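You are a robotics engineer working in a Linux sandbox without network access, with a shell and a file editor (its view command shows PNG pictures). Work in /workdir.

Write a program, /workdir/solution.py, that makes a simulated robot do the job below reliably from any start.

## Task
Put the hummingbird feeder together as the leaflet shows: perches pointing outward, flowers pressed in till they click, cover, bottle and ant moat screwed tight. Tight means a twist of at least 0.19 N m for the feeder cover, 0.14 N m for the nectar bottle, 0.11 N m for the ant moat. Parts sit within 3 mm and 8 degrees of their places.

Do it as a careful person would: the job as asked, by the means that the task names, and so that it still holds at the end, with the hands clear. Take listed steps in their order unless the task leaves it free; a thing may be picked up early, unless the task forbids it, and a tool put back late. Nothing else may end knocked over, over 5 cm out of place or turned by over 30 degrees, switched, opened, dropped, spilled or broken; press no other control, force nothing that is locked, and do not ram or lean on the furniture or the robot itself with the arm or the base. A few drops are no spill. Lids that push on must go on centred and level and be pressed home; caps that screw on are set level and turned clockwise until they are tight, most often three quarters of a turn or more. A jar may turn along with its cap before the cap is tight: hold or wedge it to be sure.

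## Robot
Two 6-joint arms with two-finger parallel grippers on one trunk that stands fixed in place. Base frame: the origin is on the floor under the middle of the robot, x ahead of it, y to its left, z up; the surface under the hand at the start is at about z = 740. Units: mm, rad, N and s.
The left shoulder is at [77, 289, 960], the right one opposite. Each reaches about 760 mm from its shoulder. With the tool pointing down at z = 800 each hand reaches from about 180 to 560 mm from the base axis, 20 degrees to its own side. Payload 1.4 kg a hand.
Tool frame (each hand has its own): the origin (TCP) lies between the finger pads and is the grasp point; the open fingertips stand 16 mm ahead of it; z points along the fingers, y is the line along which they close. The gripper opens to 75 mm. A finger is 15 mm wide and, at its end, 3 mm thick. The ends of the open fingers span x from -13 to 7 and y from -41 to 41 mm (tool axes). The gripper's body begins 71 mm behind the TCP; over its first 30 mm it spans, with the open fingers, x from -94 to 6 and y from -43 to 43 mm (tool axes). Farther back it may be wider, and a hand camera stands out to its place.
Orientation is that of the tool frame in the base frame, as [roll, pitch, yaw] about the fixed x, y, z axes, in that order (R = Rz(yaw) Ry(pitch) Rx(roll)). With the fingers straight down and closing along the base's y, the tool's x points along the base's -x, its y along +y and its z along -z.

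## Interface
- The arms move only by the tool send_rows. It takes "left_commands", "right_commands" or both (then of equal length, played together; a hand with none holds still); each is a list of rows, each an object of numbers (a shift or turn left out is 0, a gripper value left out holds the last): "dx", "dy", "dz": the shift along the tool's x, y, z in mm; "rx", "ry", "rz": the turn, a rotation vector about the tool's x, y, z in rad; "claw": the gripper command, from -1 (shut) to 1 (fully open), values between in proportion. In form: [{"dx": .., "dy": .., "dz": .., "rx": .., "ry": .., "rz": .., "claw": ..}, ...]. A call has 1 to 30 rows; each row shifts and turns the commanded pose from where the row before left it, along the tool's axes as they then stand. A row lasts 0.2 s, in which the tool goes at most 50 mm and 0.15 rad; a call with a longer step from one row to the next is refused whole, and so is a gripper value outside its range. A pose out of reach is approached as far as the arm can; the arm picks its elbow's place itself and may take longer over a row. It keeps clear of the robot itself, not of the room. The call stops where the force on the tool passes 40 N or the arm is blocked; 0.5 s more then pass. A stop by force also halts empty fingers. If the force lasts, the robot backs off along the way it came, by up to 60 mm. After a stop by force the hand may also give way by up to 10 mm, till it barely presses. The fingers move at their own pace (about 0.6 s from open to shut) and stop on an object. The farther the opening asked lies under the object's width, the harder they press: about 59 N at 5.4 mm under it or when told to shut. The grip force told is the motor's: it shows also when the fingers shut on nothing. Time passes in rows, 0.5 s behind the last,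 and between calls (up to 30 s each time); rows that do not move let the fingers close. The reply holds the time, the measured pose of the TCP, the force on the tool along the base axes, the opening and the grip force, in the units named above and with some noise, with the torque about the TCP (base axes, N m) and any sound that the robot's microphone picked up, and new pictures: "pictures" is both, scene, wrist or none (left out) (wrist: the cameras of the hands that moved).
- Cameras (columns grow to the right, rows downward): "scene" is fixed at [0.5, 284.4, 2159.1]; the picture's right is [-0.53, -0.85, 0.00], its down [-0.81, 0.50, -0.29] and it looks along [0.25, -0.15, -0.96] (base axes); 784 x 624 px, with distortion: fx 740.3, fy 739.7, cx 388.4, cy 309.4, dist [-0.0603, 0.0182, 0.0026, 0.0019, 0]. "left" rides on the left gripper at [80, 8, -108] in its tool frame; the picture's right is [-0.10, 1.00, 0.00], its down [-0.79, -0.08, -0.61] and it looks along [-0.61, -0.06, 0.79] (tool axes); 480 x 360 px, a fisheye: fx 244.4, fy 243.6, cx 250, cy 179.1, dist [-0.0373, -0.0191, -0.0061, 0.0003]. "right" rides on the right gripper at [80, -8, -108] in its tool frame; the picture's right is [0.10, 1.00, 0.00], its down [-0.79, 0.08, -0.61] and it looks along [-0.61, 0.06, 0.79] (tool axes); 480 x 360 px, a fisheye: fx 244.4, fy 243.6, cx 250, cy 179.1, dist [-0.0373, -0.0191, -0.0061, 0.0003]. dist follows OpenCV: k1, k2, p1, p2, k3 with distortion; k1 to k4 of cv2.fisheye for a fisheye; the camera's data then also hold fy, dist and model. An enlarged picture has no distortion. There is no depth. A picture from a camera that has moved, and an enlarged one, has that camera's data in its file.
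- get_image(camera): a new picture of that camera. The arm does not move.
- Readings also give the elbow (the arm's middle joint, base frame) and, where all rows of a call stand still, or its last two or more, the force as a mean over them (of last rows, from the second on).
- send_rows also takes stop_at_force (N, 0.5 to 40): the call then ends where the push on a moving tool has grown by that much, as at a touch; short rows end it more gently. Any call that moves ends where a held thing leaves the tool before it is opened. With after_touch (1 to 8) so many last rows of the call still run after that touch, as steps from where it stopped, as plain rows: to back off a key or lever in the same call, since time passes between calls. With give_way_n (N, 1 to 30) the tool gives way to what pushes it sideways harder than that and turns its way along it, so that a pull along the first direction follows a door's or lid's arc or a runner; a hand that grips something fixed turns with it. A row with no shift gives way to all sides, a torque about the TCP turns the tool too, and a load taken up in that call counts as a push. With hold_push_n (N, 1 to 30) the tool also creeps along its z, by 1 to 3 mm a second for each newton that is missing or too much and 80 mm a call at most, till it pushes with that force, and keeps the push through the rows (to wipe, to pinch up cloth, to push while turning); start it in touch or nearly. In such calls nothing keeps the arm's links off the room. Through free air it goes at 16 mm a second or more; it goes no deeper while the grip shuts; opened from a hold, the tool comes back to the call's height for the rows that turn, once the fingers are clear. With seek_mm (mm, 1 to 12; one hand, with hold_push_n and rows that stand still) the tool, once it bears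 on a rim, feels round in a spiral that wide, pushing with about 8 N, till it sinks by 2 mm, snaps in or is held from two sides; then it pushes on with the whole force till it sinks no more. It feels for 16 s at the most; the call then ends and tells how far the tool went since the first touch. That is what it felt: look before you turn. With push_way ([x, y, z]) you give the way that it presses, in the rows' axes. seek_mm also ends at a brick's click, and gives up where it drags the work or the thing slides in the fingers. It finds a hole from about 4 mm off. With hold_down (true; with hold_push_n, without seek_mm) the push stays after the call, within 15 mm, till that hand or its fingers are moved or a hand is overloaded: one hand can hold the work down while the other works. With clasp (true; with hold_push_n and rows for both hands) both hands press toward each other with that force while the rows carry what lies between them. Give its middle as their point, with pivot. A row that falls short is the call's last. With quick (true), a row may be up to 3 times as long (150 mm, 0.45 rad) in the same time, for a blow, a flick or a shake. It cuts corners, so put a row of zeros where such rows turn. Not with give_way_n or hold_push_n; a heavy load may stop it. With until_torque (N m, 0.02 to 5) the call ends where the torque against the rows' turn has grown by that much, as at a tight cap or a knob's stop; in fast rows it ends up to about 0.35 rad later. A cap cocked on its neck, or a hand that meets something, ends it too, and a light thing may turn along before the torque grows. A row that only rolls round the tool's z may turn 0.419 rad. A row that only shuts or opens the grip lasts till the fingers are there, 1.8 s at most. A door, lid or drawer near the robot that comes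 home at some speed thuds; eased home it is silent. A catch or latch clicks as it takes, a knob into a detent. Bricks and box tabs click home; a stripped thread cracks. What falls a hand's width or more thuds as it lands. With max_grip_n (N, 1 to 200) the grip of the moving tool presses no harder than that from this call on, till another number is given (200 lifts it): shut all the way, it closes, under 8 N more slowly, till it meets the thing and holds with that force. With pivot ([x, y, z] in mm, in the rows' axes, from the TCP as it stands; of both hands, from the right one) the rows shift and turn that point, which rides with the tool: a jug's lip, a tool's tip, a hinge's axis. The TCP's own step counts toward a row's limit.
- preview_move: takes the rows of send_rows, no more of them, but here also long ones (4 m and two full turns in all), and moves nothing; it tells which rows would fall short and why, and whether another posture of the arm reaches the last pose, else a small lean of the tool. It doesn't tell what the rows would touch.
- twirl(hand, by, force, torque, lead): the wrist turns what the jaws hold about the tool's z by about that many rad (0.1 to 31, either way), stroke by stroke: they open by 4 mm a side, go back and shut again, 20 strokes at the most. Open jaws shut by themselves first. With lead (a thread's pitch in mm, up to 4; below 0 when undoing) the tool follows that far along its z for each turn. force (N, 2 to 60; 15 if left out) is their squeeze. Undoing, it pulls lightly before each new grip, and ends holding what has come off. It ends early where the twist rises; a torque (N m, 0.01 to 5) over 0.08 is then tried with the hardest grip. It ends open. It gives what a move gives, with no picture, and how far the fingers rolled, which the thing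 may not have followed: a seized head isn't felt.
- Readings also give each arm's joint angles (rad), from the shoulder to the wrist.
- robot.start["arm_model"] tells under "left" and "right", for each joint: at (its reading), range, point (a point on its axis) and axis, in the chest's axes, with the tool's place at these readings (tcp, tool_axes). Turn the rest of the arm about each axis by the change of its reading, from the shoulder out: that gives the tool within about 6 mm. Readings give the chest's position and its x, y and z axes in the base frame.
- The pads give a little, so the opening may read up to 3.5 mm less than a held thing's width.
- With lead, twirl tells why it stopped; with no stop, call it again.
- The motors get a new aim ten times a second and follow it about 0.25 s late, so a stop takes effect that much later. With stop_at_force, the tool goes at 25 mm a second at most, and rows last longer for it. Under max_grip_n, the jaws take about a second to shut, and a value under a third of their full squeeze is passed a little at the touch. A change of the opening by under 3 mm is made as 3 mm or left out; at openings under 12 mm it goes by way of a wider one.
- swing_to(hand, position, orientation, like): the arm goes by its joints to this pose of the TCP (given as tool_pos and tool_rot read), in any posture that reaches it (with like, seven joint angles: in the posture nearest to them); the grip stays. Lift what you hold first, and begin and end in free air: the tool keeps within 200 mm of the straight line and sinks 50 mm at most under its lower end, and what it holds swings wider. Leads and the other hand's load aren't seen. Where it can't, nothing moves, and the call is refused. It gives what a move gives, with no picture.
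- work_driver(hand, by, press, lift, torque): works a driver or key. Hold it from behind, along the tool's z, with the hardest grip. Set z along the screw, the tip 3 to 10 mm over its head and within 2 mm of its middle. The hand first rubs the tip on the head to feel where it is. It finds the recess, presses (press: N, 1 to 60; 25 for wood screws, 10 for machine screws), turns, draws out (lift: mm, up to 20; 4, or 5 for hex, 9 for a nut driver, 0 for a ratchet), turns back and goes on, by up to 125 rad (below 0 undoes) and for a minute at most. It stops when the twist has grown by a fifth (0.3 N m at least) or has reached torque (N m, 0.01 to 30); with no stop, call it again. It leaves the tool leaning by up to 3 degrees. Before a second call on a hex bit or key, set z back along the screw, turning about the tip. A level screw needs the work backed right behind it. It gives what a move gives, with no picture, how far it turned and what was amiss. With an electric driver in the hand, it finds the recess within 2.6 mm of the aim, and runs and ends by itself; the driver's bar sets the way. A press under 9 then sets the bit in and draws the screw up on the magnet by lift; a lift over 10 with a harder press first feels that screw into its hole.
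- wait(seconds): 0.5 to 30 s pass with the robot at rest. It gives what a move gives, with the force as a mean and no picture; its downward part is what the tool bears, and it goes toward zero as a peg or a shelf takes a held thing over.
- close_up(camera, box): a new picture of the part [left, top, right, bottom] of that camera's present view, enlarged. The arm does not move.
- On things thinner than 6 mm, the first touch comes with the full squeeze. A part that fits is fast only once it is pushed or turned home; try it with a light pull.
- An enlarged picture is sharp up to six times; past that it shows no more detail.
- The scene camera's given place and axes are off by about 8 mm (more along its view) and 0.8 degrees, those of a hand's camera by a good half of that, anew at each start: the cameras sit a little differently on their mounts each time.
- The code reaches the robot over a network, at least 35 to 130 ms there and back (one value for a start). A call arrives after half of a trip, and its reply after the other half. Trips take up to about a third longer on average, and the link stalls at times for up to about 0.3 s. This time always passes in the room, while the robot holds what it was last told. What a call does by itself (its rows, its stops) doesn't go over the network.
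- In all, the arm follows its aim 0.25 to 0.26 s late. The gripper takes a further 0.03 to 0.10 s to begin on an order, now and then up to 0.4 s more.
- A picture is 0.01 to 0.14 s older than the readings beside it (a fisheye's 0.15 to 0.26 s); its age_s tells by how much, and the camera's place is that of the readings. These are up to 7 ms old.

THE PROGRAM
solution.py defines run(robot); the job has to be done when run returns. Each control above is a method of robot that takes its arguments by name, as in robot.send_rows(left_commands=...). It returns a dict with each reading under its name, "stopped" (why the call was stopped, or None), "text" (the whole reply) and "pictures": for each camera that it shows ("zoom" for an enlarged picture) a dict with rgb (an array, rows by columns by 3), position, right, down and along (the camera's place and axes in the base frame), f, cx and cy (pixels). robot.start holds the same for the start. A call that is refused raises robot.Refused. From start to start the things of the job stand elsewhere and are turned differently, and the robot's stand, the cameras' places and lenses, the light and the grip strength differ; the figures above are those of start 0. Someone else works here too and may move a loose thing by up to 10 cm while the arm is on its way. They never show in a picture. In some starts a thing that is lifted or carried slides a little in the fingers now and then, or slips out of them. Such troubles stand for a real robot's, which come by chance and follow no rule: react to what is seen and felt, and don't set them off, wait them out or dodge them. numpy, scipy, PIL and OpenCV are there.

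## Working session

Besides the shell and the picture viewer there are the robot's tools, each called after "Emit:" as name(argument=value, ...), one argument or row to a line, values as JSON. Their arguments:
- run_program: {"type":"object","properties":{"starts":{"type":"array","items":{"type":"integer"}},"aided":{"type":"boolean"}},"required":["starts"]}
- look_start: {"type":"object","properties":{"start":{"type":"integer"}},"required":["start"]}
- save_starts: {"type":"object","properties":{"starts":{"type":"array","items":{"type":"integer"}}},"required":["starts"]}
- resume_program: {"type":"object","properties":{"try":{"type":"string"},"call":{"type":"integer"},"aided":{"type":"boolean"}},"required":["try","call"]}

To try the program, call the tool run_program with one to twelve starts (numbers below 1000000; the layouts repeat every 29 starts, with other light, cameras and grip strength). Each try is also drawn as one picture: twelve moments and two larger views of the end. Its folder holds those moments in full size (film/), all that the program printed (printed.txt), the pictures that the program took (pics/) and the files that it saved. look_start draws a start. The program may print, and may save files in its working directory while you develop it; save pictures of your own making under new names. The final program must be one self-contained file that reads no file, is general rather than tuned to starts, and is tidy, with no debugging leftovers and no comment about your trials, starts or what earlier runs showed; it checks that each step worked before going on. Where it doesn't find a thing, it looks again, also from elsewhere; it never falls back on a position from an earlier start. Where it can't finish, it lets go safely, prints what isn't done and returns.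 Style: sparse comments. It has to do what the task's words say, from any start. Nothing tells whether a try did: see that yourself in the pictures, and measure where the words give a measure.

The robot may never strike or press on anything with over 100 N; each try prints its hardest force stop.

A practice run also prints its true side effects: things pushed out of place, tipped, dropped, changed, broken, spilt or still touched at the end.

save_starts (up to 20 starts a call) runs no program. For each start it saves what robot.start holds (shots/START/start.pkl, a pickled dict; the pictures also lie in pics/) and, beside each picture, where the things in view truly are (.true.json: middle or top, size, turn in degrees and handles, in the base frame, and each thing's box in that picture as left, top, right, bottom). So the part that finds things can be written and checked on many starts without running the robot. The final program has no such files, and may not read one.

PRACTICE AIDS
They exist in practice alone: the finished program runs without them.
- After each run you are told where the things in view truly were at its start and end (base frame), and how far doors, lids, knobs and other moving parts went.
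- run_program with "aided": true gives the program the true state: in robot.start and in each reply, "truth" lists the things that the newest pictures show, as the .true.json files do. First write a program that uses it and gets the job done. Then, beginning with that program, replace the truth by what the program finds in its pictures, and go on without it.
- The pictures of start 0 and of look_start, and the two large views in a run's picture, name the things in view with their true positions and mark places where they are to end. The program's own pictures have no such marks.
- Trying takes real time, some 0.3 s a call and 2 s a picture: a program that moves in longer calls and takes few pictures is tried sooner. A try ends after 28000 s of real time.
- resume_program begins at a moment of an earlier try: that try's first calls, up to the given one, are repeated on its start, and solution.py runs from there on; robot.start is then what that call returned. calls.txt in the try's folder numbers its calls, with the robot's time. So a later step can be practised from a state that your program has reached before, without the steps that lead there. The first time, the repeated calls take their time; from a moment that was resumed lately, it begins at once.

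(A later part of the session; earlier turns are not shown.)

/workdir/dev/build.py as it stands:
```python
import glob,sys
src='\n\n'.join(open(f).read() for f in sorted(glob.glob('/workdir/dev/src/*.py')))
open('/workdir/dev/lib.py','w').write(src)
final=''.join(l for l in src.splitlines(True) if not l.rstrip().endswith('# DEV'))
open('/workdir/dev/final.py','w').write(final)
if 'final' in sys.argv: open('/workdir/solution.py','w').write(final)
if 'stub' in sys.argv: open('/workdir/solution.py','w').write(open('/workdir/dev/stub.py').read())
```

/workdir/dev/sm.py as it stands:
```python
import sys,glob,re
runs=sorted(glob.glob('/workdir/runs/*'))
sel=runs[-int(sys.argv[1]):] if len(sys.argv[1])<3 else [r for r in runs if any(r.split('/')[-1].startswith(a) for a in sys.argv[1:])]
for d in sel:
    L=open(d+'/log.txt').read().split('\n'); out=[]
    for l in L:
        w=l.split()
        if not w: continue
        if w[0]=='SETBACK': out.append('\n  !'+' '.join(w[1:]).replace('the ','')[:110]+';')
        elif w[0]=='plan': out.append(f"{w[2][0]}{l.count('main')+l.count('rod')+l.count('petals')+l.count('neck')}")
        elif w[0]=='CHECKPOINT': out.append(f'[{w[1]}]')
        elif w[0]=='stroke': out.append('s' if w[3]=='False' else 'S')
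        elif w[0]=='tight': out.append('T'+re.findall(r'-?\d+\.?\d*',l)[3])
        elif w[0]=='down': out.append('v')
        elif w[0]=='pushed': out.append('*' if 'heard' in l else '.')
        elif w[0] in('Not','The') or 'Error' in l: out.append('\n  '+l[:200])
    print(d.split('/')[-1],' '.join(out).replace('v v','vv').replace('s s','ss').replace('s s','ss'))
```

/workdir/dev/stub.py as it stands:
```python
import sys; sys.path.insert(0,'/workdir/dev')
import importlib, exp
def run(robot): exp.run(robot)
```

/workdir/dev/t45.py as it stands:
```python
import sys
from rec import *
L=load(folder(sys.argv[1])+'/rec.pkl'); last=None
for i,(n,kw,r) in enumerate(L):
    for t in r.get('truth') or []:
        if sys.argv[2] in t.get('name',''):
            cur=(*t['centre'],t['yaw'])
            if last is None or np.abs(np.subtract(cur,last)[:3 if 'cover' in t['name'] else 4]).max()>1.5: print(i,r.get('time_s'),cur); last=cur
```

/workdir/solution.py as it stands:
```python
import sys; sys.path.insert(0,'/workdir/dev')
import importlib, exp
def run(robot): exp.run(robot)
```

Emit:
run_program(
  starts=[206,1014,1018,1088,1074,1017,1032,1098,1044,1016],
  aided=true,
)

```text
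start 206: the program ran to its end; ended at 1602 s after 839 calls; force stops 0; side effects: none; picture: runs/057_start206/film.png
truly, at the start (base frame, mm): feeder basin middle [545.0, 0.0, 754.0], turned -90.0 degrees; perch middle [366.0, 279.0, 746.0], turned -19.0 degrees; perch middle [640.0, 473.0, 746.0], turned 113.0 degrees; perch middle [343.0, 202.0, 746.0], turned 143.0 degrees; perch middle [614.0, 144.0, 746.0], turned 140.0 degrees; perch middle [649.0, 220.0, 746.0], turned 55.0 degrees; feeder cover middle [401.0, -197.0, 756.0], turned -78.0 degrees; feeding flower middle [372.0, 381.0, 750.0], turned -173.0 degrees; feeding flower middle [415.0, 465.0, 750.0], turned 140.0 degrees; feeding flower middle [404.0, -51.0, 750.0], turned 143.0 degrees; feeding flower middle [425.0, 407.0, 752.0], turned 114.0 degrees; feeding flower middle [580.0, 240.0, 750.0], turned 75.0 degrees; nectar bottle middle [566.0, -159.0, 768.0], turned -80.0 degrees; ant moat middle [436.0, -380.0, 762.0], turned -127.0 degrees; bottle block middle [615.0, -256.0, 755.0], turned -92.0 degrees; drying board middle [500.0, 290.0, 750.0], turned -90.0 degrees
truly, at the end (base frame, mm): feeder basin middle [373.0, 10.0, 754.0], turned 98.0 degrees; perch middle [408.0, -72.0, 757.0], turned -65.0 degrees; perch middle [384.0, 99.0, 757.0], turned 80.0 degrees; perch middle [458.0, 22.0, 757.0], turned 8.0 degrees; perch middle [288.0, 53.0, 757.0], turned 152.0 degrees; perch middle [302.0, -53.0, 757.0], turned -136.0 degrees; feeder cover middle [368.0, 10.0, 776.0], turned -123.0 degrees; feeding flower middle [412.0, 12.0, 776.0], turned -65.0 degrees; feeding flower middle [334.0, -18.0, 776.0], turned 151.0 degrees; feeding flower middle [331.0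, 33.0, 776.0], turned -56.0 degrees; feeding flower middle [384.0, -31.0, 776.0], turned 100.0 degrees; feeding flower middle [379.0, 52.0, 776.0], turned -32.0 degrees; nectar bottle middle [368.0, 10.0, 860.0], turned -54.0 degrees; drying board middle [501.0, 290.0, 750.0], turned -90.0 degrees
cpu 223 calls 839 None

start 1014: the program ran to its end; ended at 1797 s after 1048 calls; force stops 0; side effects: none; picture: runs/057_start1014/film.png
truly, at the start (base frame, mm): feeder basin middle [499.0, -63.0, 754.0], turned -85.0 degrees; perch middle [621.0, 128.0, 746.0], turned 21.0 degrees; perch middle [300.0, 369.0, 746.0], turned -178.0 degrees; perch middle [429.0, 377.0, 746.0], turned -114.0 degrees; perch middle [339.0, -17.0, 746.0], turned -150.0 degrees; perch middle [326.0, 54.0, 746.0], turned -144.0 degrees; feeder cover middle [420.0, -322.0, 756.0], turned 92.0 degrees; feeding flower middle [352.0, 240.0, 750.0], turned -121.0 degrees; feeding flower middle [499.0, 352.0, 750.0], turned 68.0 degrees; feeding flower middle [532.0, 67.0, 750.0], turned -60.0 degrees; feeding flower middle [630.0, -36.0, 750.0], turned -11.0 degrees; feeding flower middle [305.0, 139.0, 750.0], turned -29.0 degrees; nectar bottle middle [727.0, -461.0, 768.0], turned -62.0 degrees; ant moat middle [579.0, -448.0, 762.0], turned -9.0 degrees; drying board middle [450.0, 190.0, 750.0], turned -90.0 degrees; bottle block middle [619.0, -323.0, 755.0], turned -97.0 degrees
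truly, at the end (base frame, mm): feeder basin middle [380.0, -132.0, 754.0], turned 149.0 degrees; perch middle [317.0, -69.0, 757.0], turned 132.0 degrees; perch middle [386.0, -227.0, 757.0], turned -84.0 degrees; perch middle [466.0, -156.0, 757.0], turned -14.0 degrees; perch middle [423.0, -58.0, 757.0], turned 60.0 degrees; perch middle [294.0, -173.0, 757.0], turned -156.0 degrees; feeder cover middle [377.0, -137.0, 776.0], turned -86.0 degrees; feeding flower middle [415.0, -160.0, 776.0], turned -137.0 degrees; feeding flower middle [367.0, -179.0, 776.0], turned 89.0 degrees; feeding flower middle [411.0, -108.0, 776.0], turned 109.0 degrees; feeding flower middle [334.0, -140.0, 776.0], turned -15.0 degrees; feeding flower middle [361.0, -96.0, 776.0], turned -32.0 degrees; nectar bottle middle [377.0, -137.0, 860.0], turned -176.0 degrees; ant moat middle [377.0, -137.0, 970.0], turned -111.0 degrees; drying board middle [450.0, 190.0, 750.0], turned -90.0 degrees; bottle block middle [619.0, -323.0, 755.0], turned -97.0 degrees
cpu 275 calls 1048 None

start 1018: the program ran to its end; ended at 1648 s after 904 calls; force stops 0; side effects: none; picture: runs/057_start1018/film.png
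truly, at the start (base frame, mm): feeder basin middle [545.0, 0.0, 754.0], turned -90.0 degrees; perch middle [366.0, 279.0, 746.0], turned -19.0 degrees; perch middle [640.0, 473.0, 746.0], turned 113.0 degrees; perch middle [343.0, 202.0, 746.0], turned 143.0 degrees; perch middle [614.0, 144.0, 746.0], turned 140.0 degrees; perch middle [649.0, 220.0, 746.0], turned 55.0 degrees; feeder cover middle [401.0, -197.0, 756.0], turned -78.0 degrees; feeding flower middle [372.0, 381.0, 750.0], turned -173.0 degrees; feeding flower middle [415.0, 465.0, 750.0], turned 140.0 degrees; feeding flower middle [404.0, -51.0, 750.0], turned 143.0 degrees; feeding flower middle [425.0, 407.0, 752.0], turned 114.0 degrees; feeding flower middle [580.0, 240.0, 750.0], turned 75.0 degrees; nectar bottle middle [566.0, -159.0, 768.0], turned -80.0 degrees; ant moat middle [436.0, -380.0, 762.0], turned -127.0 degrees; bottle block middle [615.0, -256.0, 755.0], turned -92.0 degrees; drying board middle [500.0, 290.0, 750.0], turned -90.0 degrees
truly, at the end (base frame, mm): feeder basin middle [366.0, 2.0, 754.0], turned 93.0 degrees; perch middle [285.0, 52.0, 757.0], turned 148.0 degrees; perch middle [290.0, -55.0, 757.0], turned -141.0 degrees; perch middle [452.0, 7.0, 757.0], turned 3.0 degrees; perch middle [385.0, 90.0, 757.0], turned 75.0 degrees; perch middle [393.0, -83.0, 757.0], turned -69.0 degrees; feeder cover middle [361.0, 2.0, 776.0], turned -128.0 degrees; feeding flower middle [405.0, 1.0, 776.0], turned -57.0 degrees; feeding flower middle [373.0, -40.0, 776.0], turned 10.0 degrees; feeding flower middle [326.0, 29.0, 776.0], turned 179.0 degrees; feeding flower middle [325.0, -23.0, 776.0], turned -78.0 degrees; feeding flower middle [376.0, 43.0, 776.0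], turned -50.0 degrees; nectar bottle middle [361.0, 2.0, 860.0], turned -58.0 degrees; ant moat middle [361.0, 2.0, 970.0], turned -120.0 degrees; drying board middle [500.0, 290.0, 750.0], turned -90.0 degrees
cpu 259 calls 904 None

start 1088: the program ran to its end; ended at 1827 s after 948 calls; force stops 0; side effects: none; picture: runs/057_start1088/film.png
truly, at the start (base frame, mm): feeder basin middle [545.0, 1.0, 754.0], turned -92.0 degrees; perch middle [643.0, 131.0, 746.0], turned -38.0 degrees; perch middle [361.0, 114.0, 746.0], turned 165.0 degrees; perch middle [370.0, 37.0, 746.0], turned 86.0 degrees; perch middle [353.0, 202.0, 746.0], turned 85.0 degrees; perch middle [656.0, 244.0, 746.0], turned 38.0 degrees; feeder cover middle [443.0, -307.0, 756.0], turned -4.0 degrees; feeding flower middle [595.0, 320.0, 750.0], turned -85.0 degrees; feeding flower middle [521.0, 506.0, 751.0], turned -90.0 degrees; feeding flower middle [374.0, 322.0, 750.0], turned 6.0 degrees; feeding flower middle [356.0, 261.0, 750.0], turned -38.0 degrees; feeding flower middle [383.0, -33.0, 750.0], turned -98.0 degrees; nectar bottle middle [581.0, -384.0, 768.0], turned 162.0 degrees; ant moat middle [497.0, -184.0, 762.0], turned -15.0 degrees; drying board middle [489.0, 310.0, 750.0], turned -88.0 degrees; bottle block middle [600.0, -250.0, 755.0], turned -90.0 degrees
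truly, at the end (base frame, mm): feeder basin middle [429.0, -82.0, 754.0], turned 126.0 degrees; perch middle [498.0, -31.0, 757.0], turned 37.0 degrees; perch middle [398.0, -172.0, 757.0], turned -103.0 degrees; perch middle [333.0, -86.0, 757.0], turned -179.0 degrees; perch middle [396.0, 1.0, 757.0], turned 109.0 degrees; perch middle [499.0, -138.0, 757.0], turned -35.0 degrees; feeder cover middle [425.0, -85.0, 776.0], turned 179.0 degrees; feeding flower middle [450.0, -121.0, 776.0], turned -53.0 degrees; feeding flower middle [398.0, -120.0, 776.0], turned 179.0 degrees; feeding flower middle [467.0, -72.0, 776.0], turned -59.0 degrees; feeding flower middle [425.0, -41.0, 776.0], turned -75.0 degrees; feeding flower middle [383.0, -71.0, 776.0], turned -32.0 degrees; nectar bottle middle [425.0, -85.0, 860.0], turned 53.0 degrees; ant moat middle [425.0, -85.0, 970.0], turned 11.0 degrees; drying board middle [489.0, 310.0, 750.0], turned -88.0 degrees
cpu 257 calls 948 None

start 1074: the program ran to its end; ended at 1950 s after 993 calls; force stops 0; side effects: none; picture: runs/057_start1074/film.png
truly, at the start (base frame, mm): feeder basin middle [540.0, -44.0, 754.0], turned -79.0 degrees; perch middle [387.0, 34.0, 746.0], turned -84.0 degrees; perch middle [340.0, 139.0, 746.0], turned -39.0 degrees; perch middle [581.0, 466.0, 746.0], turned 72.0 degrees; perch middle [328.0, -68.0, 746.0], turned 144.0 degrees; perch middle [621.0, 138.0, 746.0], turned 39.0 degrees; feeder cover middle [390.0, -247.0, 756.0], turned -70.0 degrees; feeding flower middle [368.0, 414.0, 750.0], turned -27.0 degrees; feeding flower middle [410.0, 189.0, 762.0], turned -44.0 degrees; feeding flower middle [408.0, -86.0, 750.0], turned -88.0 degrees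; feeding flower middle [340.0, 260.0, 750.0], turned -147.0 degrees; feeding flower middle [522.0, -178.0, 750.0], turned 88.0 degrees; nectar bottle middle [694.0, -297.0, 768.0], turned 33.0 degrees; ant moat middle [502.0, -474.0, 762.0], turned -124.0 degrees; drying board middle [450.0, 240.0, 750.0], turned -90.0 degrees; bottle block middle [599.0, -362.0, 755.0], turned -83.0 degrees
truly, at the end (base frame, mm): feeder basin middle [403.0, -276.0, 754.0], turned 56.0 degrees; perch middle [474.0, -323.0, 757.0], turned -33.0 degrees; perch middle [374.0, -360.0, 757.0], turned -105.0 degrees; perch middle [469.0, -216.0, 757.0], turned 39.0 degrees; perch middle [307.0, -277.0, 757.0], turned -177.0 degrees; perch middle [366.0, -187.0, 757.0], turned 110.0 degrees; feeder cover middle [398.0, -273.0, 776.0], turned 125.0 degrees; feeding flower middle [385.0, -231.0, 776.0], turned -64.0 degrees; feeding flower middle [434.0, -247.0, 776.0], turned 38.0 degrees; feeding flower middle [433.0, -299.0, 776.0], turned 173.0 degrees; feeding flower middle [354.0, -272.0, 776.0], turned 4.0 degrees; feeding flower middle [384.0, -315.0, 776.0], turned -16.0 degrees; nectar bottle middle [398.0, -273.0, 860.0], turned -63.0 degrees; ant moat middle [398.0, -273.0, 970.0], turned -134.0 degrees; drying board middle [450.0, 240.0, 750.0], turned -90.0 degrees; bottle block middle [599.0, -362.0, 755.0], turned -83.0 degrees
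cpu 510 calls 993 None

start 1017: the program ran to its end; ended at 1690 s after 942 calls; force stops 0; side effects: none; picture: runs/057_start1017/film.png
truly, at the start (base frame, mm): feeder basin middle [472.0, 32.0, 754.0], turned -151.0 degrees; perch middle [329.0, 561.0, 746.0], turned 121.0 degrees; perch middle [248.0, 433.0, 746.0], turned -118.0 degrees; perch middle [269.0, 97.0, 746.0], turned -57.0 degrees; perch middle [565.0, 274.0, 746.0], turned 23.0 degrees; perch middle [265.0, 196.0, 746.0], turned 51.0 degrees; feeder cover middle [343.0, -212.0, 756.0], turned -105.0 degrees; feeding flower middle [516.0, 442.0, 750.0], turned 45.0 degrees; feeding flower middle [253.0, 367.0, 750.0], turned 100.0 degrees; feeding flower middle [491.0, 506.0, 750.0], turned -52.0 degrees; feeding flower middle [519.0, 183.0, 750.0], turned -19.0 degrees; feeding flower middle [315.0, 244.0, 750.0], turned 2.0 degrees; nectar bottle middle [587.0, -176.0, 768.0], turned 91.0 degrees; ant moat middle [377.0, -377.0, 762.0], turned 106.0 degrees; drying board middle [400.0, 340.0, 750.0], turned -90.0 degrees; bottle block middle [509.0, -165.0, 755.0], turned -94.0 degrees
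truly, at the end (base frame, mm): feeder basin middle [294.0, -84.0, 754.0], turned -66.0 degrees; perch middle [388.0, -100.0, 757.0], turned -12.0 degrees; perch middle [309.0, -172.0, 757.0], turned -84.0 degrees; perch middle [237.0, -14.0, 757.0], turned 133.0 degrees; perch middle [216.0, -119.0, 757.0], turned -156.0 degrees; perch middle [344.0, -3.0, 757.0], turned 60.0 degrees; feeder cover middle [299.0, -82.0, 776.0], turned 65.0 degrees; feeding flower middle [256.0, -90.0, 776.0], turned 94.0 degrees; feeding flower middle [339.0, -100.0, 776.0], turned 27.0 degrees; feeding flower middle [293.0, -125.0, 776.0], turned 171.0 degrees; feeding flower middle [278.0, -43.0, 776.0], turned 46.0 degrees; feeding flower middle [329.0, -50.0, 776.0], turned -30.0 degrees; nectar bottle middle [299.0, -82.0, 860.0], turned 66.0 degrees; ant moat middle [299.0, -82.0, 970.0], turned -95.0 degrees; drying board middle [400.0, 340.0, 750.0], turned -90.0 degrees
cpu 235 calls 942 None

start 1032: the program ran to its end; ended at 1626 s after 835 calls; force stops 0; side effects: none; picture: runs/057_start1032/film.png
truly, at the start (base frame, mm): feeder basin middle [545.0, 100.0, 754.0], turned -90.0 degrees; perch middle [636.0, 247.0, 746.0], turned -138.0 degrees; perch middle [331.0, 201.0, 746.0], turned -159.0 degrees; perch middle [661.0, 382.0, 746.0], turned -163.0 degrees; perch middle [382.0, 568.0, 746.0], turned 106.0 degrees; perch middle [412.0, 132.0, 746.0], turned 44.0 degrees; feeder cover middle [440.0, -186.0, 756.0], turned -75.0 degrees; feeding flower middle [531.0, 478.0, 752.0], turned -84.0 degrees; feeding flower middle [390.0, 274.0, 750.0], turned -117.0 degrees; feeding flower middle [448.0, 227.0, 750.0], turned -99.0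 degrees; feeding flower middle [561.0, 568.0, 750.0], turned 25.0 degrees; feeding flower middle [663.0, 144.0, 750.0], turned 112.0 degrees; nectar bottle middle [426.0, -326.0, 768.0], turned -78.0 degrees; ant moat middle [393.0, 31.0, 762.0], turned -23.0 degrees; drying board middle [463.0, 381.0, 750.0], turned -86.0 degrees; bottle block middle [600.0, -150.0, 755.0], turned -90.0 degrees
truly, at the end (base frame, mm): feeder basin middle [394.0, -49.0, 754.0], turned -45.0 degrees; perch middle [334.0, -110.0, 757.0], turned -135.0 degrees; perch middle [440.0, -127.0, 757.0], turned -63.0 degrees; perch middle [413.0, 45.0, 757.0], turned 81.0 degrees; perch middle [488.0, -31.0, 757.0], turned 9.0 degrees; perch middle [317.0, -4.0, 757.0], turned 153.0 degrees; feeder cover middle [398.0, -45.0, 776.0], turned -105.0 degrees; feeding flower middle [374.0, -82.0, 776.0], turned -128.0 degrees; feeding flower middle [439.0, -30.0, 776.0], turned 37.0 degrees; feeding flower middle [396.0, -1.0, 776.0], turned 9.0 degrees; feeding flower middle [426.0, -80.0, 776.0], turned -130.0 degrees; feeding flower middle [356.0, -34.0, 776.0], turned -25.0 degrees; nectar bottle middle [398.0, -45.0, 860.0], turned -84.0 degrees; ant moat middle [398.0, -45.0, 970.0], turned -169.0 degrees; drying board middle [461.0, 382.0, 750.0], turned -85.0 degrees
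cpu 274 calls 835 None

start 1098: the program ran to its end; ended at 1821 s after 944 calls; force stops 0; side effects: none; picture: runs/057_start1098/film.png
truly, at the start (base frame, mm): feeder basin middle [513.0, 18.0, 754.0], turned 0.0 degrees; perch middle [383.0, 201.0, 746.0], turned -20.0 degrees; perch middle [431.0, 545.0, 746.0], turned -166.0 degrees; perch middle [391.0, 65.0, 746.0], turned 91.0 degrees; perch middle [652.0, 107.0, 746.0], turned 91.0 degrees; perch middle [639.0, -6.0, 746.0], turned -123.0 degrees; feeder cover middle [383.0, -323.0, 756.0], turned -174.0 degrees; feeding flower middle [343.0, 351.0, 750.0], turned 173.0 degrees; feeding flower middle [403.0, 402.0, 750.0], turned 126.0 degrees; feeding flower middle [657.0, 196.0, 750.0], turned -107.0 degrees; feeding flower middle [613.0, 436.0, 750.0], turned 127.0 degrees; feeding flower middle [371.0, 486.0, 750.0], turned -47.0 degrees; nectar bottle middle [649.0, -275.0, 768.0], turned -160.0 degrees; ant moat middle [512.0, -298.0, 762.0], turned -29.0 degrees; drying board middle [499.0, 328.0, 750.0], turned -92.0 degrees; bottle block middle [607.0, -183.0, 755.0], turned -102.0 degrees
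truly, at the end (base frame, mm): feeder basin middle [408.0, -99.0, 754.0], turned -123.0 degrees; perch middle [446.0, -186.0, 757.0], turned -69.0 degrees; perch middle [342.0, -159.0, 757.0], turned -141.0 degrees; perch middle [435.0, -13.0, 757.0], turned 75.0 degrees; perch middle [336.0, -53.0, 757.0], turned 148.0 degrees; perch middle [503.0, -96.0, 757.0], turned 4.0 degrees; feeder cover middle [412.0, -102.0, 776.0], turned 93.0 degrees; feeding flower middle [423.0, -59.0, 776.0], turned 31.0 degrees; feeding flower middle [378.0, -129.0, 776.0], turned -133.0 degrees; feeding flower middle [375.0, -78.0, 776.0], turned 131.0 degrees; feeding flower middle [456.0, -99.0, 776.0], turned 16.0 degrees; feeding flower middle [428.0, -143.0, 776.0], turned 174.0 degrees; nectar bottle middle [412.0, -102.0, 860.0], turned 40.0 degrees; ant moat middle [412.0, -102.0, 970.0], turned -107.0 degrees; drying board middle [499.0, 328.0, 750.0], turned -92.0 degrees
cpu 274 calls 944 None

start 1044: the program ran to its end; ended at 1953 s after 1186 calls; force stops 0; side effects: none; picture: runs/057_start1044/film.png
truly, at the start (base frame, mm): feeder basin middle [478.0, -58.0, 754.0], turned 28.0 degrees; perch middle [257.0, 315.0, 746.0], turned 84.0 degrees; perch middle [253.0, 96.0, 746.0], turned -163.0 degrees; perch middle [328.0, 168.0, 754.0], turned -70.0 degrees; perch middle [314.0, -17.0, 746.0], turned 77.0 degrees; perch middle [562.0, 385.0, 746.0], turned 41.0 degrees; feeder cover middle [332.0, -322.0, 756.0], turned 85.0 degrees; feeding flower middle [482.0, 348.0, 750.0], turned -105.0 degrees; feeding flower middle [545.0, 152.0, 750.0], turned 124.0 degrees; feeding flower middle [277.0, 367.0, 750.0], turned 63.0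 degrees; feeding flower middle [244.0, -76.0, 750.0], turned 86.0 degrees; feeding flower middle [531.0, 212.0, 750.0], turned 172.0 degrees; nectar bottle middle [539.0, -229.0, 827.0], turned -28.0 degrees; ant moat middle [548.0, -431.0, 762.0], turned -108.0 degrees; drying board middle [400.0, 240.0, 750.0], turned -90.0 degrees; bottle block middle [563.0, -311.0, 755.0], turned -98.0 degrees
truly, at the end (base frame, mm): feeder basin middle [311.0, -100.0, 754.0], turned -155.0 degrees; perch middle [379.0, -42.0, 757.0], turned 45.0 degrees; perch middle [223.0, -116.0, 757.0], turned -173.0 degrees; perch middle [296.0, -194.0, 757.0], turned -101.0 degrees; perch middle [275.0, -22.0, 757.0], turned 115.0 degrees; perch middle [393.0, -149.0, 757.0], turned -29.0 degrees; feeder cover middle [313.0, -105.0, 776.0], turned -15.0 degrees; feeding flower middle [302.0, -147.0, 776.0], turned -129.0 degrees; feeding flower middle [347.0, -77.0, 776.0], turned -161.0 degrees; feeding flower middle [350.0, -129.0, 776.0], turned -160.0 degrees; feeding flower middle [269.0, -107.0, 776.0], turned 16.0 degrees; feeding flower middle [297.0, -64.0, 776.0], turned 51.0 degrees; nectar bottle middle [313.0, -105.0, 860.0], turned 179.0 degrees; ant moat middle [313.0, -105.0, 970.0], turned 152.0 degrees; drying board middle [400.0, 240.0, 750.0], turned -90.0 degrees; bottle block middle [563.0, -311.0, 755.0], turned -98.0 degrees
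cpu 317 calls 1186 None

start 1016: the program ran to its end; ended at 1680 s after 871 calls; force stops 0; side effects: none; picture: runs/057_start1016/film.png
truly, at the start (base frame, mm): feeder basin middle [540.0, -44.0, 754.0], turned -79.0 degrees; perch middle [387.0, 34.0, 746.0], turned -84.0 degrees; perch middle [340.0, 139.0, 746.0], turned -39.0 degrees; perch middle [581.0, 466.0, 746.0], turned 72.0 degrees; perch middle [328.0, -68.0, 746.0], turned 144.0 degrees; perch middle [621.0, 138.0, 746.0], turned 39.0 degrees; feeder cover middle [390.0, -247.0, 756.0], turned -70.0 degrees; feeding flower middle [368.0, 414.0, 750.0], turned -27.0 degrees; feeding flower middle [410.0, 189.0, 762.0], turned -44.0 degrees; feeding flower middle [408.0, -86.0, 750.0], turned -88.0 degrees; feeding flower middle [340.0, 260.0, 750.0], turned -147.0 degrees; feeding flower middle [522.0, -178.0, 750.0], turned 88.0 degrees; nectar bottle middle [694.0, -297.0, 768.0], turned 33.0 degrees; ant moat middle [502.0, -474.0, 762.0], turned -124.0 degrees; drying board middle [450.0, 240.0, 750.0], turned -90.0 degrees
truly, at the end (base frame, mm): feeder basin middle [375.0, -43.0, 754.0], turned 168.0 degrees; perch middle [306.0, -109.0, 757.0], turned -138.0 degrees; perch middle [393.0, 41.0, 757.0], turned 78.0 degrees; perch middle [465.0, -38.0, 757.0], turned 6.0 degrees; perch middle [295.0, -2.0, 757.0], turned 150.0 degrees; perch middle [411.0, -131.0, 757.0], turned -66.0 degrees; feeder cover middle [374.0, -48.0, 776.0], turned -80.0 degrees; feeding flower middle [414.0, -67.0, 776.0], turned -117.0 degrees; feeding flower middle [404.0, -16.0, 776.0], turned -124.0 degrees; feeding flower middle [368.0, -92.0, 776.0], turned 103.0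 degrees; feeding flower middle [353.0, -9.0, 776.0], turned -163.0 degrees; feeding flower middle [331.0, -56.0, 776.0], turned 89.0 degrees; nectar bottle middle [374.0, -48.0, 860.0], turned -125.0 degrees; ant moat middle [374.0, -48.0, 970.0], turned 175.0 degrees; drying board middle [450.0, 240.0, 750.0], turned -90.0 degrees; bottle block middle [599.0, -362.0, 755.0], turned -83.0 degrees
cpu 215 calls 871 None
```

```bash
cd /workdir/dev; python sm.py 057 | sed -e 's/ [a-z][0-9] / /g; s/ vv//g; s/ v / /g' | cut -c1-260; OMP_NUM_THREADS=1 python t45.py 057_start206 moat | tail -3
```

```text
057_start1014 [112] p1 b1 c1 s S s T20.66 [212] p1 . [246] p2 p1 . [441] p1 . [469] p2 p1 . [518] s p1 . [568] f1 * [599] f1 * [634] f2 f1 * [689] f1 * [718] f1 * [753] b2 
  !779 right hand met something; b1 ssss S s T11.08 [905] m1 ssssss S s T162.69 [1042] 
  The feeder is put together.
057_start1016 [47] p1 p1 f1 b1 c1 s S s T20.61 [180] p1 . [222] p1 . [270] p2 p1 . [336] p1 . [369] s p2 p1 . [427] f1 * [457] f1 * [489] f1 * [516] f1 * [544] f1 * [571] b2 b1 ssss S s T11.14 [708] m1 sssssss S s T163.62 [864] 
  The feeder is put together.
057_start1017 [108] b1 c1 s S s T20.65 [189] p1 . [218] p1 . [245] p2 p1 
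  !310 left arm wasstopped: out of reach; . [376] s p2 p1 . [432] s p1 . [478] f1 * [505] f1 * [539] f1 * [575] f1 * [608] f1 * [640] b2 b1 ssss S s T11.28 [779] m1 ssssss S s T163.47 [935] 
  The feeder is put together.
057_start1018 [113] f1 b1 c1 s S s T20.4 [219] p1 . [247] p1 . [275] p1 . [305] p2 p1 . [356] p1 p1 . [402] f1 * [434] f1 * [465] f1 * [501] f1 * [528] f1 * [559] b2 b1 ssss S s T10.73 [709] m1 sssssssss S s T162.45 [892] 
  The feeder is put together.
057_start1032 [50] m1 b1 c1 s S s T20.59 [147] p1 . [175] p1 . [201] p1 . [230] s p1 . [274] s p1 . [312] f1 * [341] f1 * [373] f2 f1 * [420] 
  !431 grip on flower failed; f1 * [468] f1 f1 * [552] b1 ssss S s T11.57 [667] m1 ssssssss S s T163.14 [829] 
  The feeder is put together.
057_start1044 [98] p1 f1 b1 c1 s S s T20.51 [212] p1 . [338] p2 p1 . [513] p1 p1 . [581] 
  !581 no way was found to take perch to its place; p1 . [622] 
  !624 perch is not where it was; s p2 p1 
  !695 perch could not be lined up; 
  !710 perch could not be lined up; . [781] f1 * [809] f1 * [840] f1 * [866] f1 * [897] f1 * [928] b1 ssss S s T11.85 [1041] m1 ssssss S s T161.93 [1179] 
  The feeder is put together.
057_start1074 [83] c1 b1 c1 s S s T20.5 [175] 
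  !179 perch is not where it was; p1 . [216] p1 . [244] p1 p1 . [294] 
  !297 perch is not where it was; p2 p1 . [376] s p2 p1 . [456] f1 * [483] f1 * [515] 
  !515 no way was found to take flower to its place; f2 f1 * [570] f2 f1 * [619] 
  !622 flower is not where it was; f1 . [677] b2 b1 ssss S 
  !808 right arm wasstopped: out of reach; S s T10.78 [834] m1 ssssss S s T162.22 [986] 
  The feeder is put together.
057_start1088 [89] p1 f1 b1 c1 s S s T20.52 [207] p1 . [236] p1 . [265] p2 p1 . [312] p2 p1 . [358] p1 . [393] f1 * [426] f1 * [460] f1 * [497] f1 * [560] f2 f1 * [614] b1 
  !634 left arm wasstopped: out of reach; ssss S s T11.35 [750] m1 
  !770 moat is not where it was; m1 ssssssss S s T163.3 [932] 
  The feeder is put together.
057_start1098 [54] b1 c1 s S s T20.53 [128] p1 . [153] p1 p1 . [198] p1 . [230] 
  !238 hand did not get to perch; p2 p1 . [314] s p1 p1 . [383] f2 f1 * [432] f1 * [462] f3 f3 f2 f1 * [552] f1 * [585] f2 f1 * [640] 
  !643 bottle is not where it was; b1 ssss S s T11.29 [783] m1 ssssssss S s T163.07 [938] 
  The feeder is put together.
057_start206 [90] f1 b1 c1 s S s T20.73 [185] p1 . [215] p1 . [244] p1 . [278] p2 p1 . [326] p1 p1 . [372] f1 * [403] f1 * [436] f1 * [464] f1 * [498] f1 * [526] b2 b1 ssss S s T11.69 [662] m1 ssssssss S s T163.14 [827] 
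  The feeder is put together.
802 1508.3 (368.0, 12.0, 970.0, -96.0)
812 1534.9 (368.0, 11.0, 970.0, -174.0)
823 1556.9 (367.0, 10.0, 970.0, 160.0)
```

View /workdir/runs/057_start206/film.png

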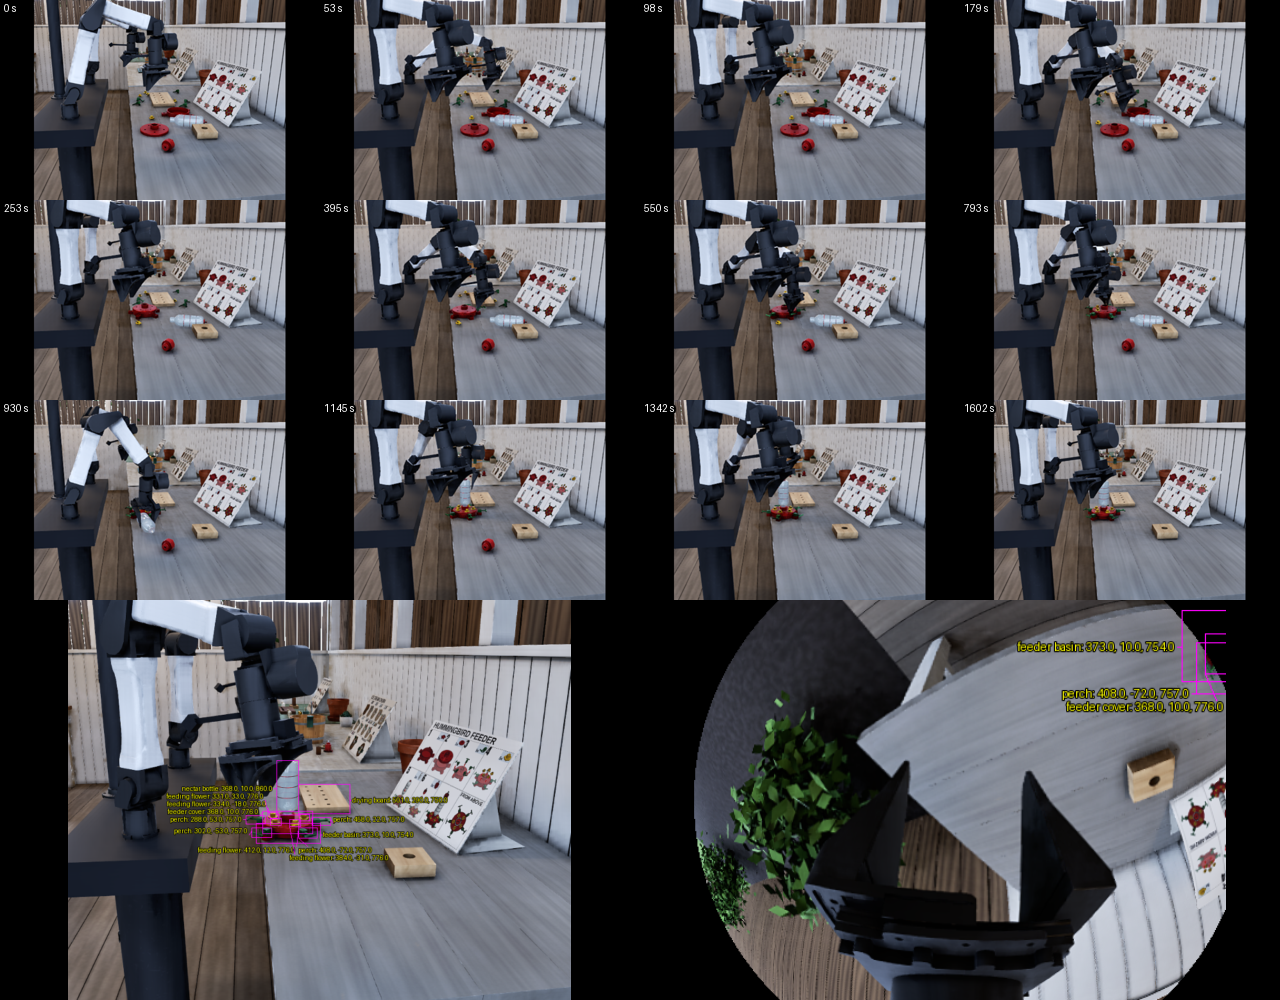

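```bash
cd /workdir/dev; ./seg 057_start1074 619 680 150 | grep -v "look\|around" | tail -28; echo; echo ==== 1014; ./seg 057_start1014 246 441 130 | grep -v "look\|around" | head -90
```

```text
 check flower True [ -0.14 -0.11 0.41 -0.41 0.08 -99.42]
CHECKPOINT 619 None
SETBACK 622 the flower is not where it was
 discover left flower [ 520. -185. 746.] [ 0.92 29.11 -0.58] True
 discover left flower [ 520. -185. 746.] [ 0.91 28.53 -1.16] True
 plan 632 flower [('right', 'main', 0, 0, ([ 410., -249., 795.]))]
 aimed 640 [ 0.02 -0.55 1.46 0.07 -0.14 -0.49]
 gripped 641 flower 13.2 13.6 0.5 [-7.2, -1.7, 1.1]
 gripped 642 flower 12.9 13.6 0.5 [6.3, 2.1, 2.4]
 plan 644 flower [('right', 'main', 1, 1, ([ 410., -250., 795.]))]
 over 657 [-1.03 -1.56 16.05 -0.43 0.05 0.68]
 over 661 [ 0.87 2.22 3.14 0.82 -0.38 0.58]
 over 665 [-0.1 0.36 0.84 0.27 -0.04 0.57]
 down 666 14.7 17.5 [-0.7, -1.0, 2.5] 
 down 667 13.0 16.0 [-0.2, 0.6, 6.8] 
 pushed 672 -4.3 
 check flower True [-0. 0.02 0.26 0.43 0.09 19.79]
CHECKPOINT 677 None
 plan 677 bottle [('right', 'main', 41, 40, ([334., 16., 771.])), ('right', 'main', 40, 50, ([ 370., -235., 877.]))]

==== 1014
 check perch True [-0.03 0.08 0.21 0.4 0.12 -0.67]
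CHECKPOINT 246 None
 plan 246 perch [('left', 'main', 22, 23, ([293., 85., 767.])), ('right', 'main', 17, 10, ([333., -34., 775.]))]
 aimed 252 [ 0.41 0.15 0. -0.17 -0.17 -0.04]
 gripped 253 perch 14.9 15.6 0.0 [8.4, -4.1, 4.2]
 plan 255 perch [('left', 'main', 23, 25, ([292., 87., 769.])), ('right', 'main', 17, 10, ([333., -34., 775.]))]
 plan 264 perch [('right', 'main', 27, 0, ([ 406., -154., 776.]))]
 aimed 272 [ 0.05 0.32 -0.53 -0.17 0. -0.1 ]
 gripped 273 perch 15.2 15.6 0.1 [-4.8, -3.4, 2.5]
 plan 275 perch [('right', 'main', 27, 1, ([ 407., -154., 776.]))]
 over 278 [-0.63 -0.79 18.34 0.29 0.1 -1.09]
 over 280 [ 0.42 -0.23 -0.46 -0.04 0.09 -0.39]
 over 282 [-0.69 -1.47 -1.81 -0.04 -0.11 -0.32]
 over 284 [ 1.29 1.3 0.49 -0.08 -0.23 -0.2 ]
 over 286 [ 0.35 -0.23 0. -0.26 -0.06 0.21]
 down 287 25.0 24.4 [-0.9, -1.5, 8.4] 
 nudged 288 25.2 
 misjudged 290 [ 0.56 0.37 -2.28] [0.56 0.37 0. ] [ 0.52 0.06 -0.85]
 over 293 [-0.72 0.39 4.35 -0.15 -0.15 0.24]
 over 295 [ 0.85 -0.27 4.19 0.48 -0.29 -0.42]
 over 297 [-0.68 -0.26 -0.32 -0.08 0.14 0.24]
 over 299 [ 0.39 -0.4 0.03 -0.02 0.03 -0.03]
 down 300 26.4 24.4 [-0.9, -1.7, 10.6] 
 nudged 301 26.6 
 misjudged 303 [ 1.42 0.21 -2.87] [0.3 0.22 0. ] [ 0.52 0.06 -0.85]
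 over 316 [ 0.45 0.31 2.5 0.1 -0.05 0.07]
 over 320 [ 0.24 -0.11 3.8 -0.18 -0.26 -0.1 ]
 over 324 [-1.18 -0.64 -0.37 -0.36 0.31 0.25]
 over 328 [ 0.74 0.29 -0.05 -0.14 0.23 -0.28]
 over 332 [ 0.48 -0.09 -0.31 0.05 0.08 -0.04]
 down 333 25.5 24.4 [0.5, 0.3, 11.1] 
 nudged 334 25.7 
 misjudged 338 [ 0.26 0.38 -1.58] [0.26 0.38 0. ] [ 0.52 0.07 -0.85]
 over 343 [ 0.37 1.02 3.02 0.12 0.17 -0.04]
 over 347 [ 0.45 0.01 4.79 -0.11 0.2 -0.06]
 over 351 [-0.38 -0.24 -0.31 0.12 0.14 0.01]
 down 352 25.8 24.4 [1.6, -1.2, 11.8] 
 nudged 353 25.7 
 misjudged 357 [-1.07 -0.19 -1.38] [-0.94 -0. 0. ] [ 0.52 0.07 -0.85]
 over 362 [-0.44 0.08 4.16 0.13 0.04 0.36]
 over 366 [-1.05 -1.25 3.52 -0.07 0.01 -0.16]
 over 370 [-0.37 0.26 0.61 -0.02 -0.17 -0.06]
 over 374 [-1.33 -1.3 -2.52 -0.43 0.24 0.25]
 over 378 [ 0.88 0.79 0.88 -0.19 -0.23 -0.31]
 over 382 [ 0.84 0.24 0.37 0.18 -0.21 -0.23]
 down 383 25.3 24.4 [2.9, 0.4, 10.0] 
 nudged 384 25.2 
 misjudged 388 [ 1.07 -0.19 -2.04] [-0. -0.09 0. ] [ 0.53 0.07 -0.85]
 over 401 [ 2.53 -0.01 3.86 0.4 -0.16 -0.04]
 over 405 [-0.77 -0.41 4.99 0.02 -0.13 -0.02]
 over 409 [-0.51 -0.07 0.69 0.11 0.2 -0.16]
 down 410 26.1 24.4 [-0.2, -2.1, 12.2] 
 nudged 411 26.3 
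 misjudged 415 [-2.21 -0.09 -0.53] [-1.41 -0.84 0. ] [ 0.52 0.06 -0.85]
 over 420 [-2.65 1.18 3.66 0.06 0.62 -0.05]
 over 424 [-0.65 -0.98 3.74 0.1 0.13 0.33]
 over 428 [ 0.34 0.76 1.05 0.18 0.14 -0.26]
 over 432 [-0.17 0.25 0.42 -0.06 0.15 -0.11]
 down 433 22.4 24.4 [-0.6, -0.2, 2.8] 
 down 434 15.2 21.1 [-4.0, -2.0, 7.0] 
 pushed 436 -0.1 
 check perch True [ 0.16 0.04 0.14 0.17 -0.51 0.53]
CHECKPOINT 441 None
 plan 441 perch [('right', 'main', 43, 10, ([ 320., -179., 775.]))]
```

```bash
cd /workdir/dev && python build.py final && python -m py_compile ../solution.py && wc ../solution.py && rm -rf /tmp/v058 && cp -r src /tmp/v058 && cp ../solution.py /tmp/v058/solution.py; head -c 3000 ../solution.py; grep -n "open(\|pickle\|DEV\|truth\|import " ../solution.py
```

```text
  2368  14058 120801 ../solution.py
"""Assembles the hummingbird feeder: cover, perches, flowers, bottle, ant moat.

Lengths are in mm and angles in degrees; poses are 4 x 4 matrices.
"""
import contextlib
import copy
import functools
import itertools

import cv2
import numpy as np
from scipy.spatial import ConvexHull, cKDTree
from scipy.spatial.transform import Rotation

TABLE = 740.0
SIDE = {'left': 1.0, 'right': -1.0}
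X, Y, Z = range(3)
FIFTHS = np.arange(5) * 72.0


class Setback(Exception):
    """A step went wrong, but may be tried again."""


class NoWay(Setback):
    """No path for an arm was found; it has not moved."""


class Bump(Setback):
    """An arm met something."""


class Unfinished(Exception):
    """The job cannot go on."""


# ---------------------------------------------------------------- geometry

def norm(v):
    return np.linalg.norm(v, axis=-1)


def unit(v):
    return v / np.maximum(norm(v), 1e-9)[..., None]


def frame(rotation=np.eye(3), place=(0, 0, 0)):
    pose = np.eye(4)
    pose[:3, :3], pose[:3, 3] = rotation, place
    return pose


def shift(x=0.0, y=0.0, z=0.0):
    return frame(place=(x, y, z))


def turn(axis, angle):
    angle = np.radians(angle)
    pose = np.tile(np.eye(4), np.shape(angle) + (1, 1))
    a, b = (axis + 1) % 3, (axis + 2) % 3
    pose[..., a, a] = pose[..., b, b] = np.cos(angle)
    pose[..., b, a] = np.sin(angle)
    pose[..., a, b] = -np.sin(angle)
    return pose


def inverse(pose):
    return np.linalg.inv(pose)


def moved(pose, points):
    return np.asarray(points, float) @ pose[:3, :3].T + pose[:3, 3]


def twist(step):
    return frame(cv2.Rodrigues(np.radians(np.array(step[3:], float)))[0], step[:3])


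def untwist(pose):
    return np.r_[pose[:3, 3], np.degrees(Rotation.from_matrix(pose[:3, :3]).as_rotvec())]


def gap(a, b):
    """Distance and angle between two poses."""
    step = untwist(inverse(a) @ b)
    return norm(step[:3]), norm(step[3:])


def alike(a, b, distance=12, angle=14):
    return all(np.less(gap(a, b), (distance, angle)))


def adjoint(pose):
    rotation = pose[:3, :3]
    lever = np.radians(np.cross(pose[:3, 3], rotation.T).T)
    return np.block([[rotation, lever], [np.zeros((3, 3)), rotation]])


def tilt(pose):
    return np.degrees(np.arccos(np.clip(pose[..., 2, 2], -1, 1)))


def levelled(pose):
    """The pose with its z axis set upright by the least turn."""
    axis = unit(np.cross(pose[:3, 2], (0, 0, 1.0)))
    return frame(twist(np.r_[0, 0, 0, axis * tilt(pose)])[:3, :3] @ pose[:3, :3], pose[:3, 3])


def pointing_down(place, yaw=0.0, lean=0.0, roll=0.0):
    """Tool pose with the fingers down, leaning by lean towards the heading yaw."""
    return shift(*place) @ turn(Z, yaw) @ turn(Y, 180 - lean) @ turn(Z, roll)


# -------------------------------------------------------------- kinematics

JOINTS = ((Z, (0, 0, 0)), (Y, (20, 0, 0)), (Y, (0, 0, 264)),
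          (Y, (-60, 0, 245)), (X, (0, 0, 74)), (Z, (0, 0, 35.3)))
FLANGE = shift(44, 0, 131)
LOWEST = np.array([-148.0, -28, 17, 5:import contextlib
6:import copy
7:import functools
8:import itertools
10:import cv2
11:import numpy as np
12:from scipy.spatial import ConvexHull, cKDTree
13:from scipy.spatial.transform import Rotation
```

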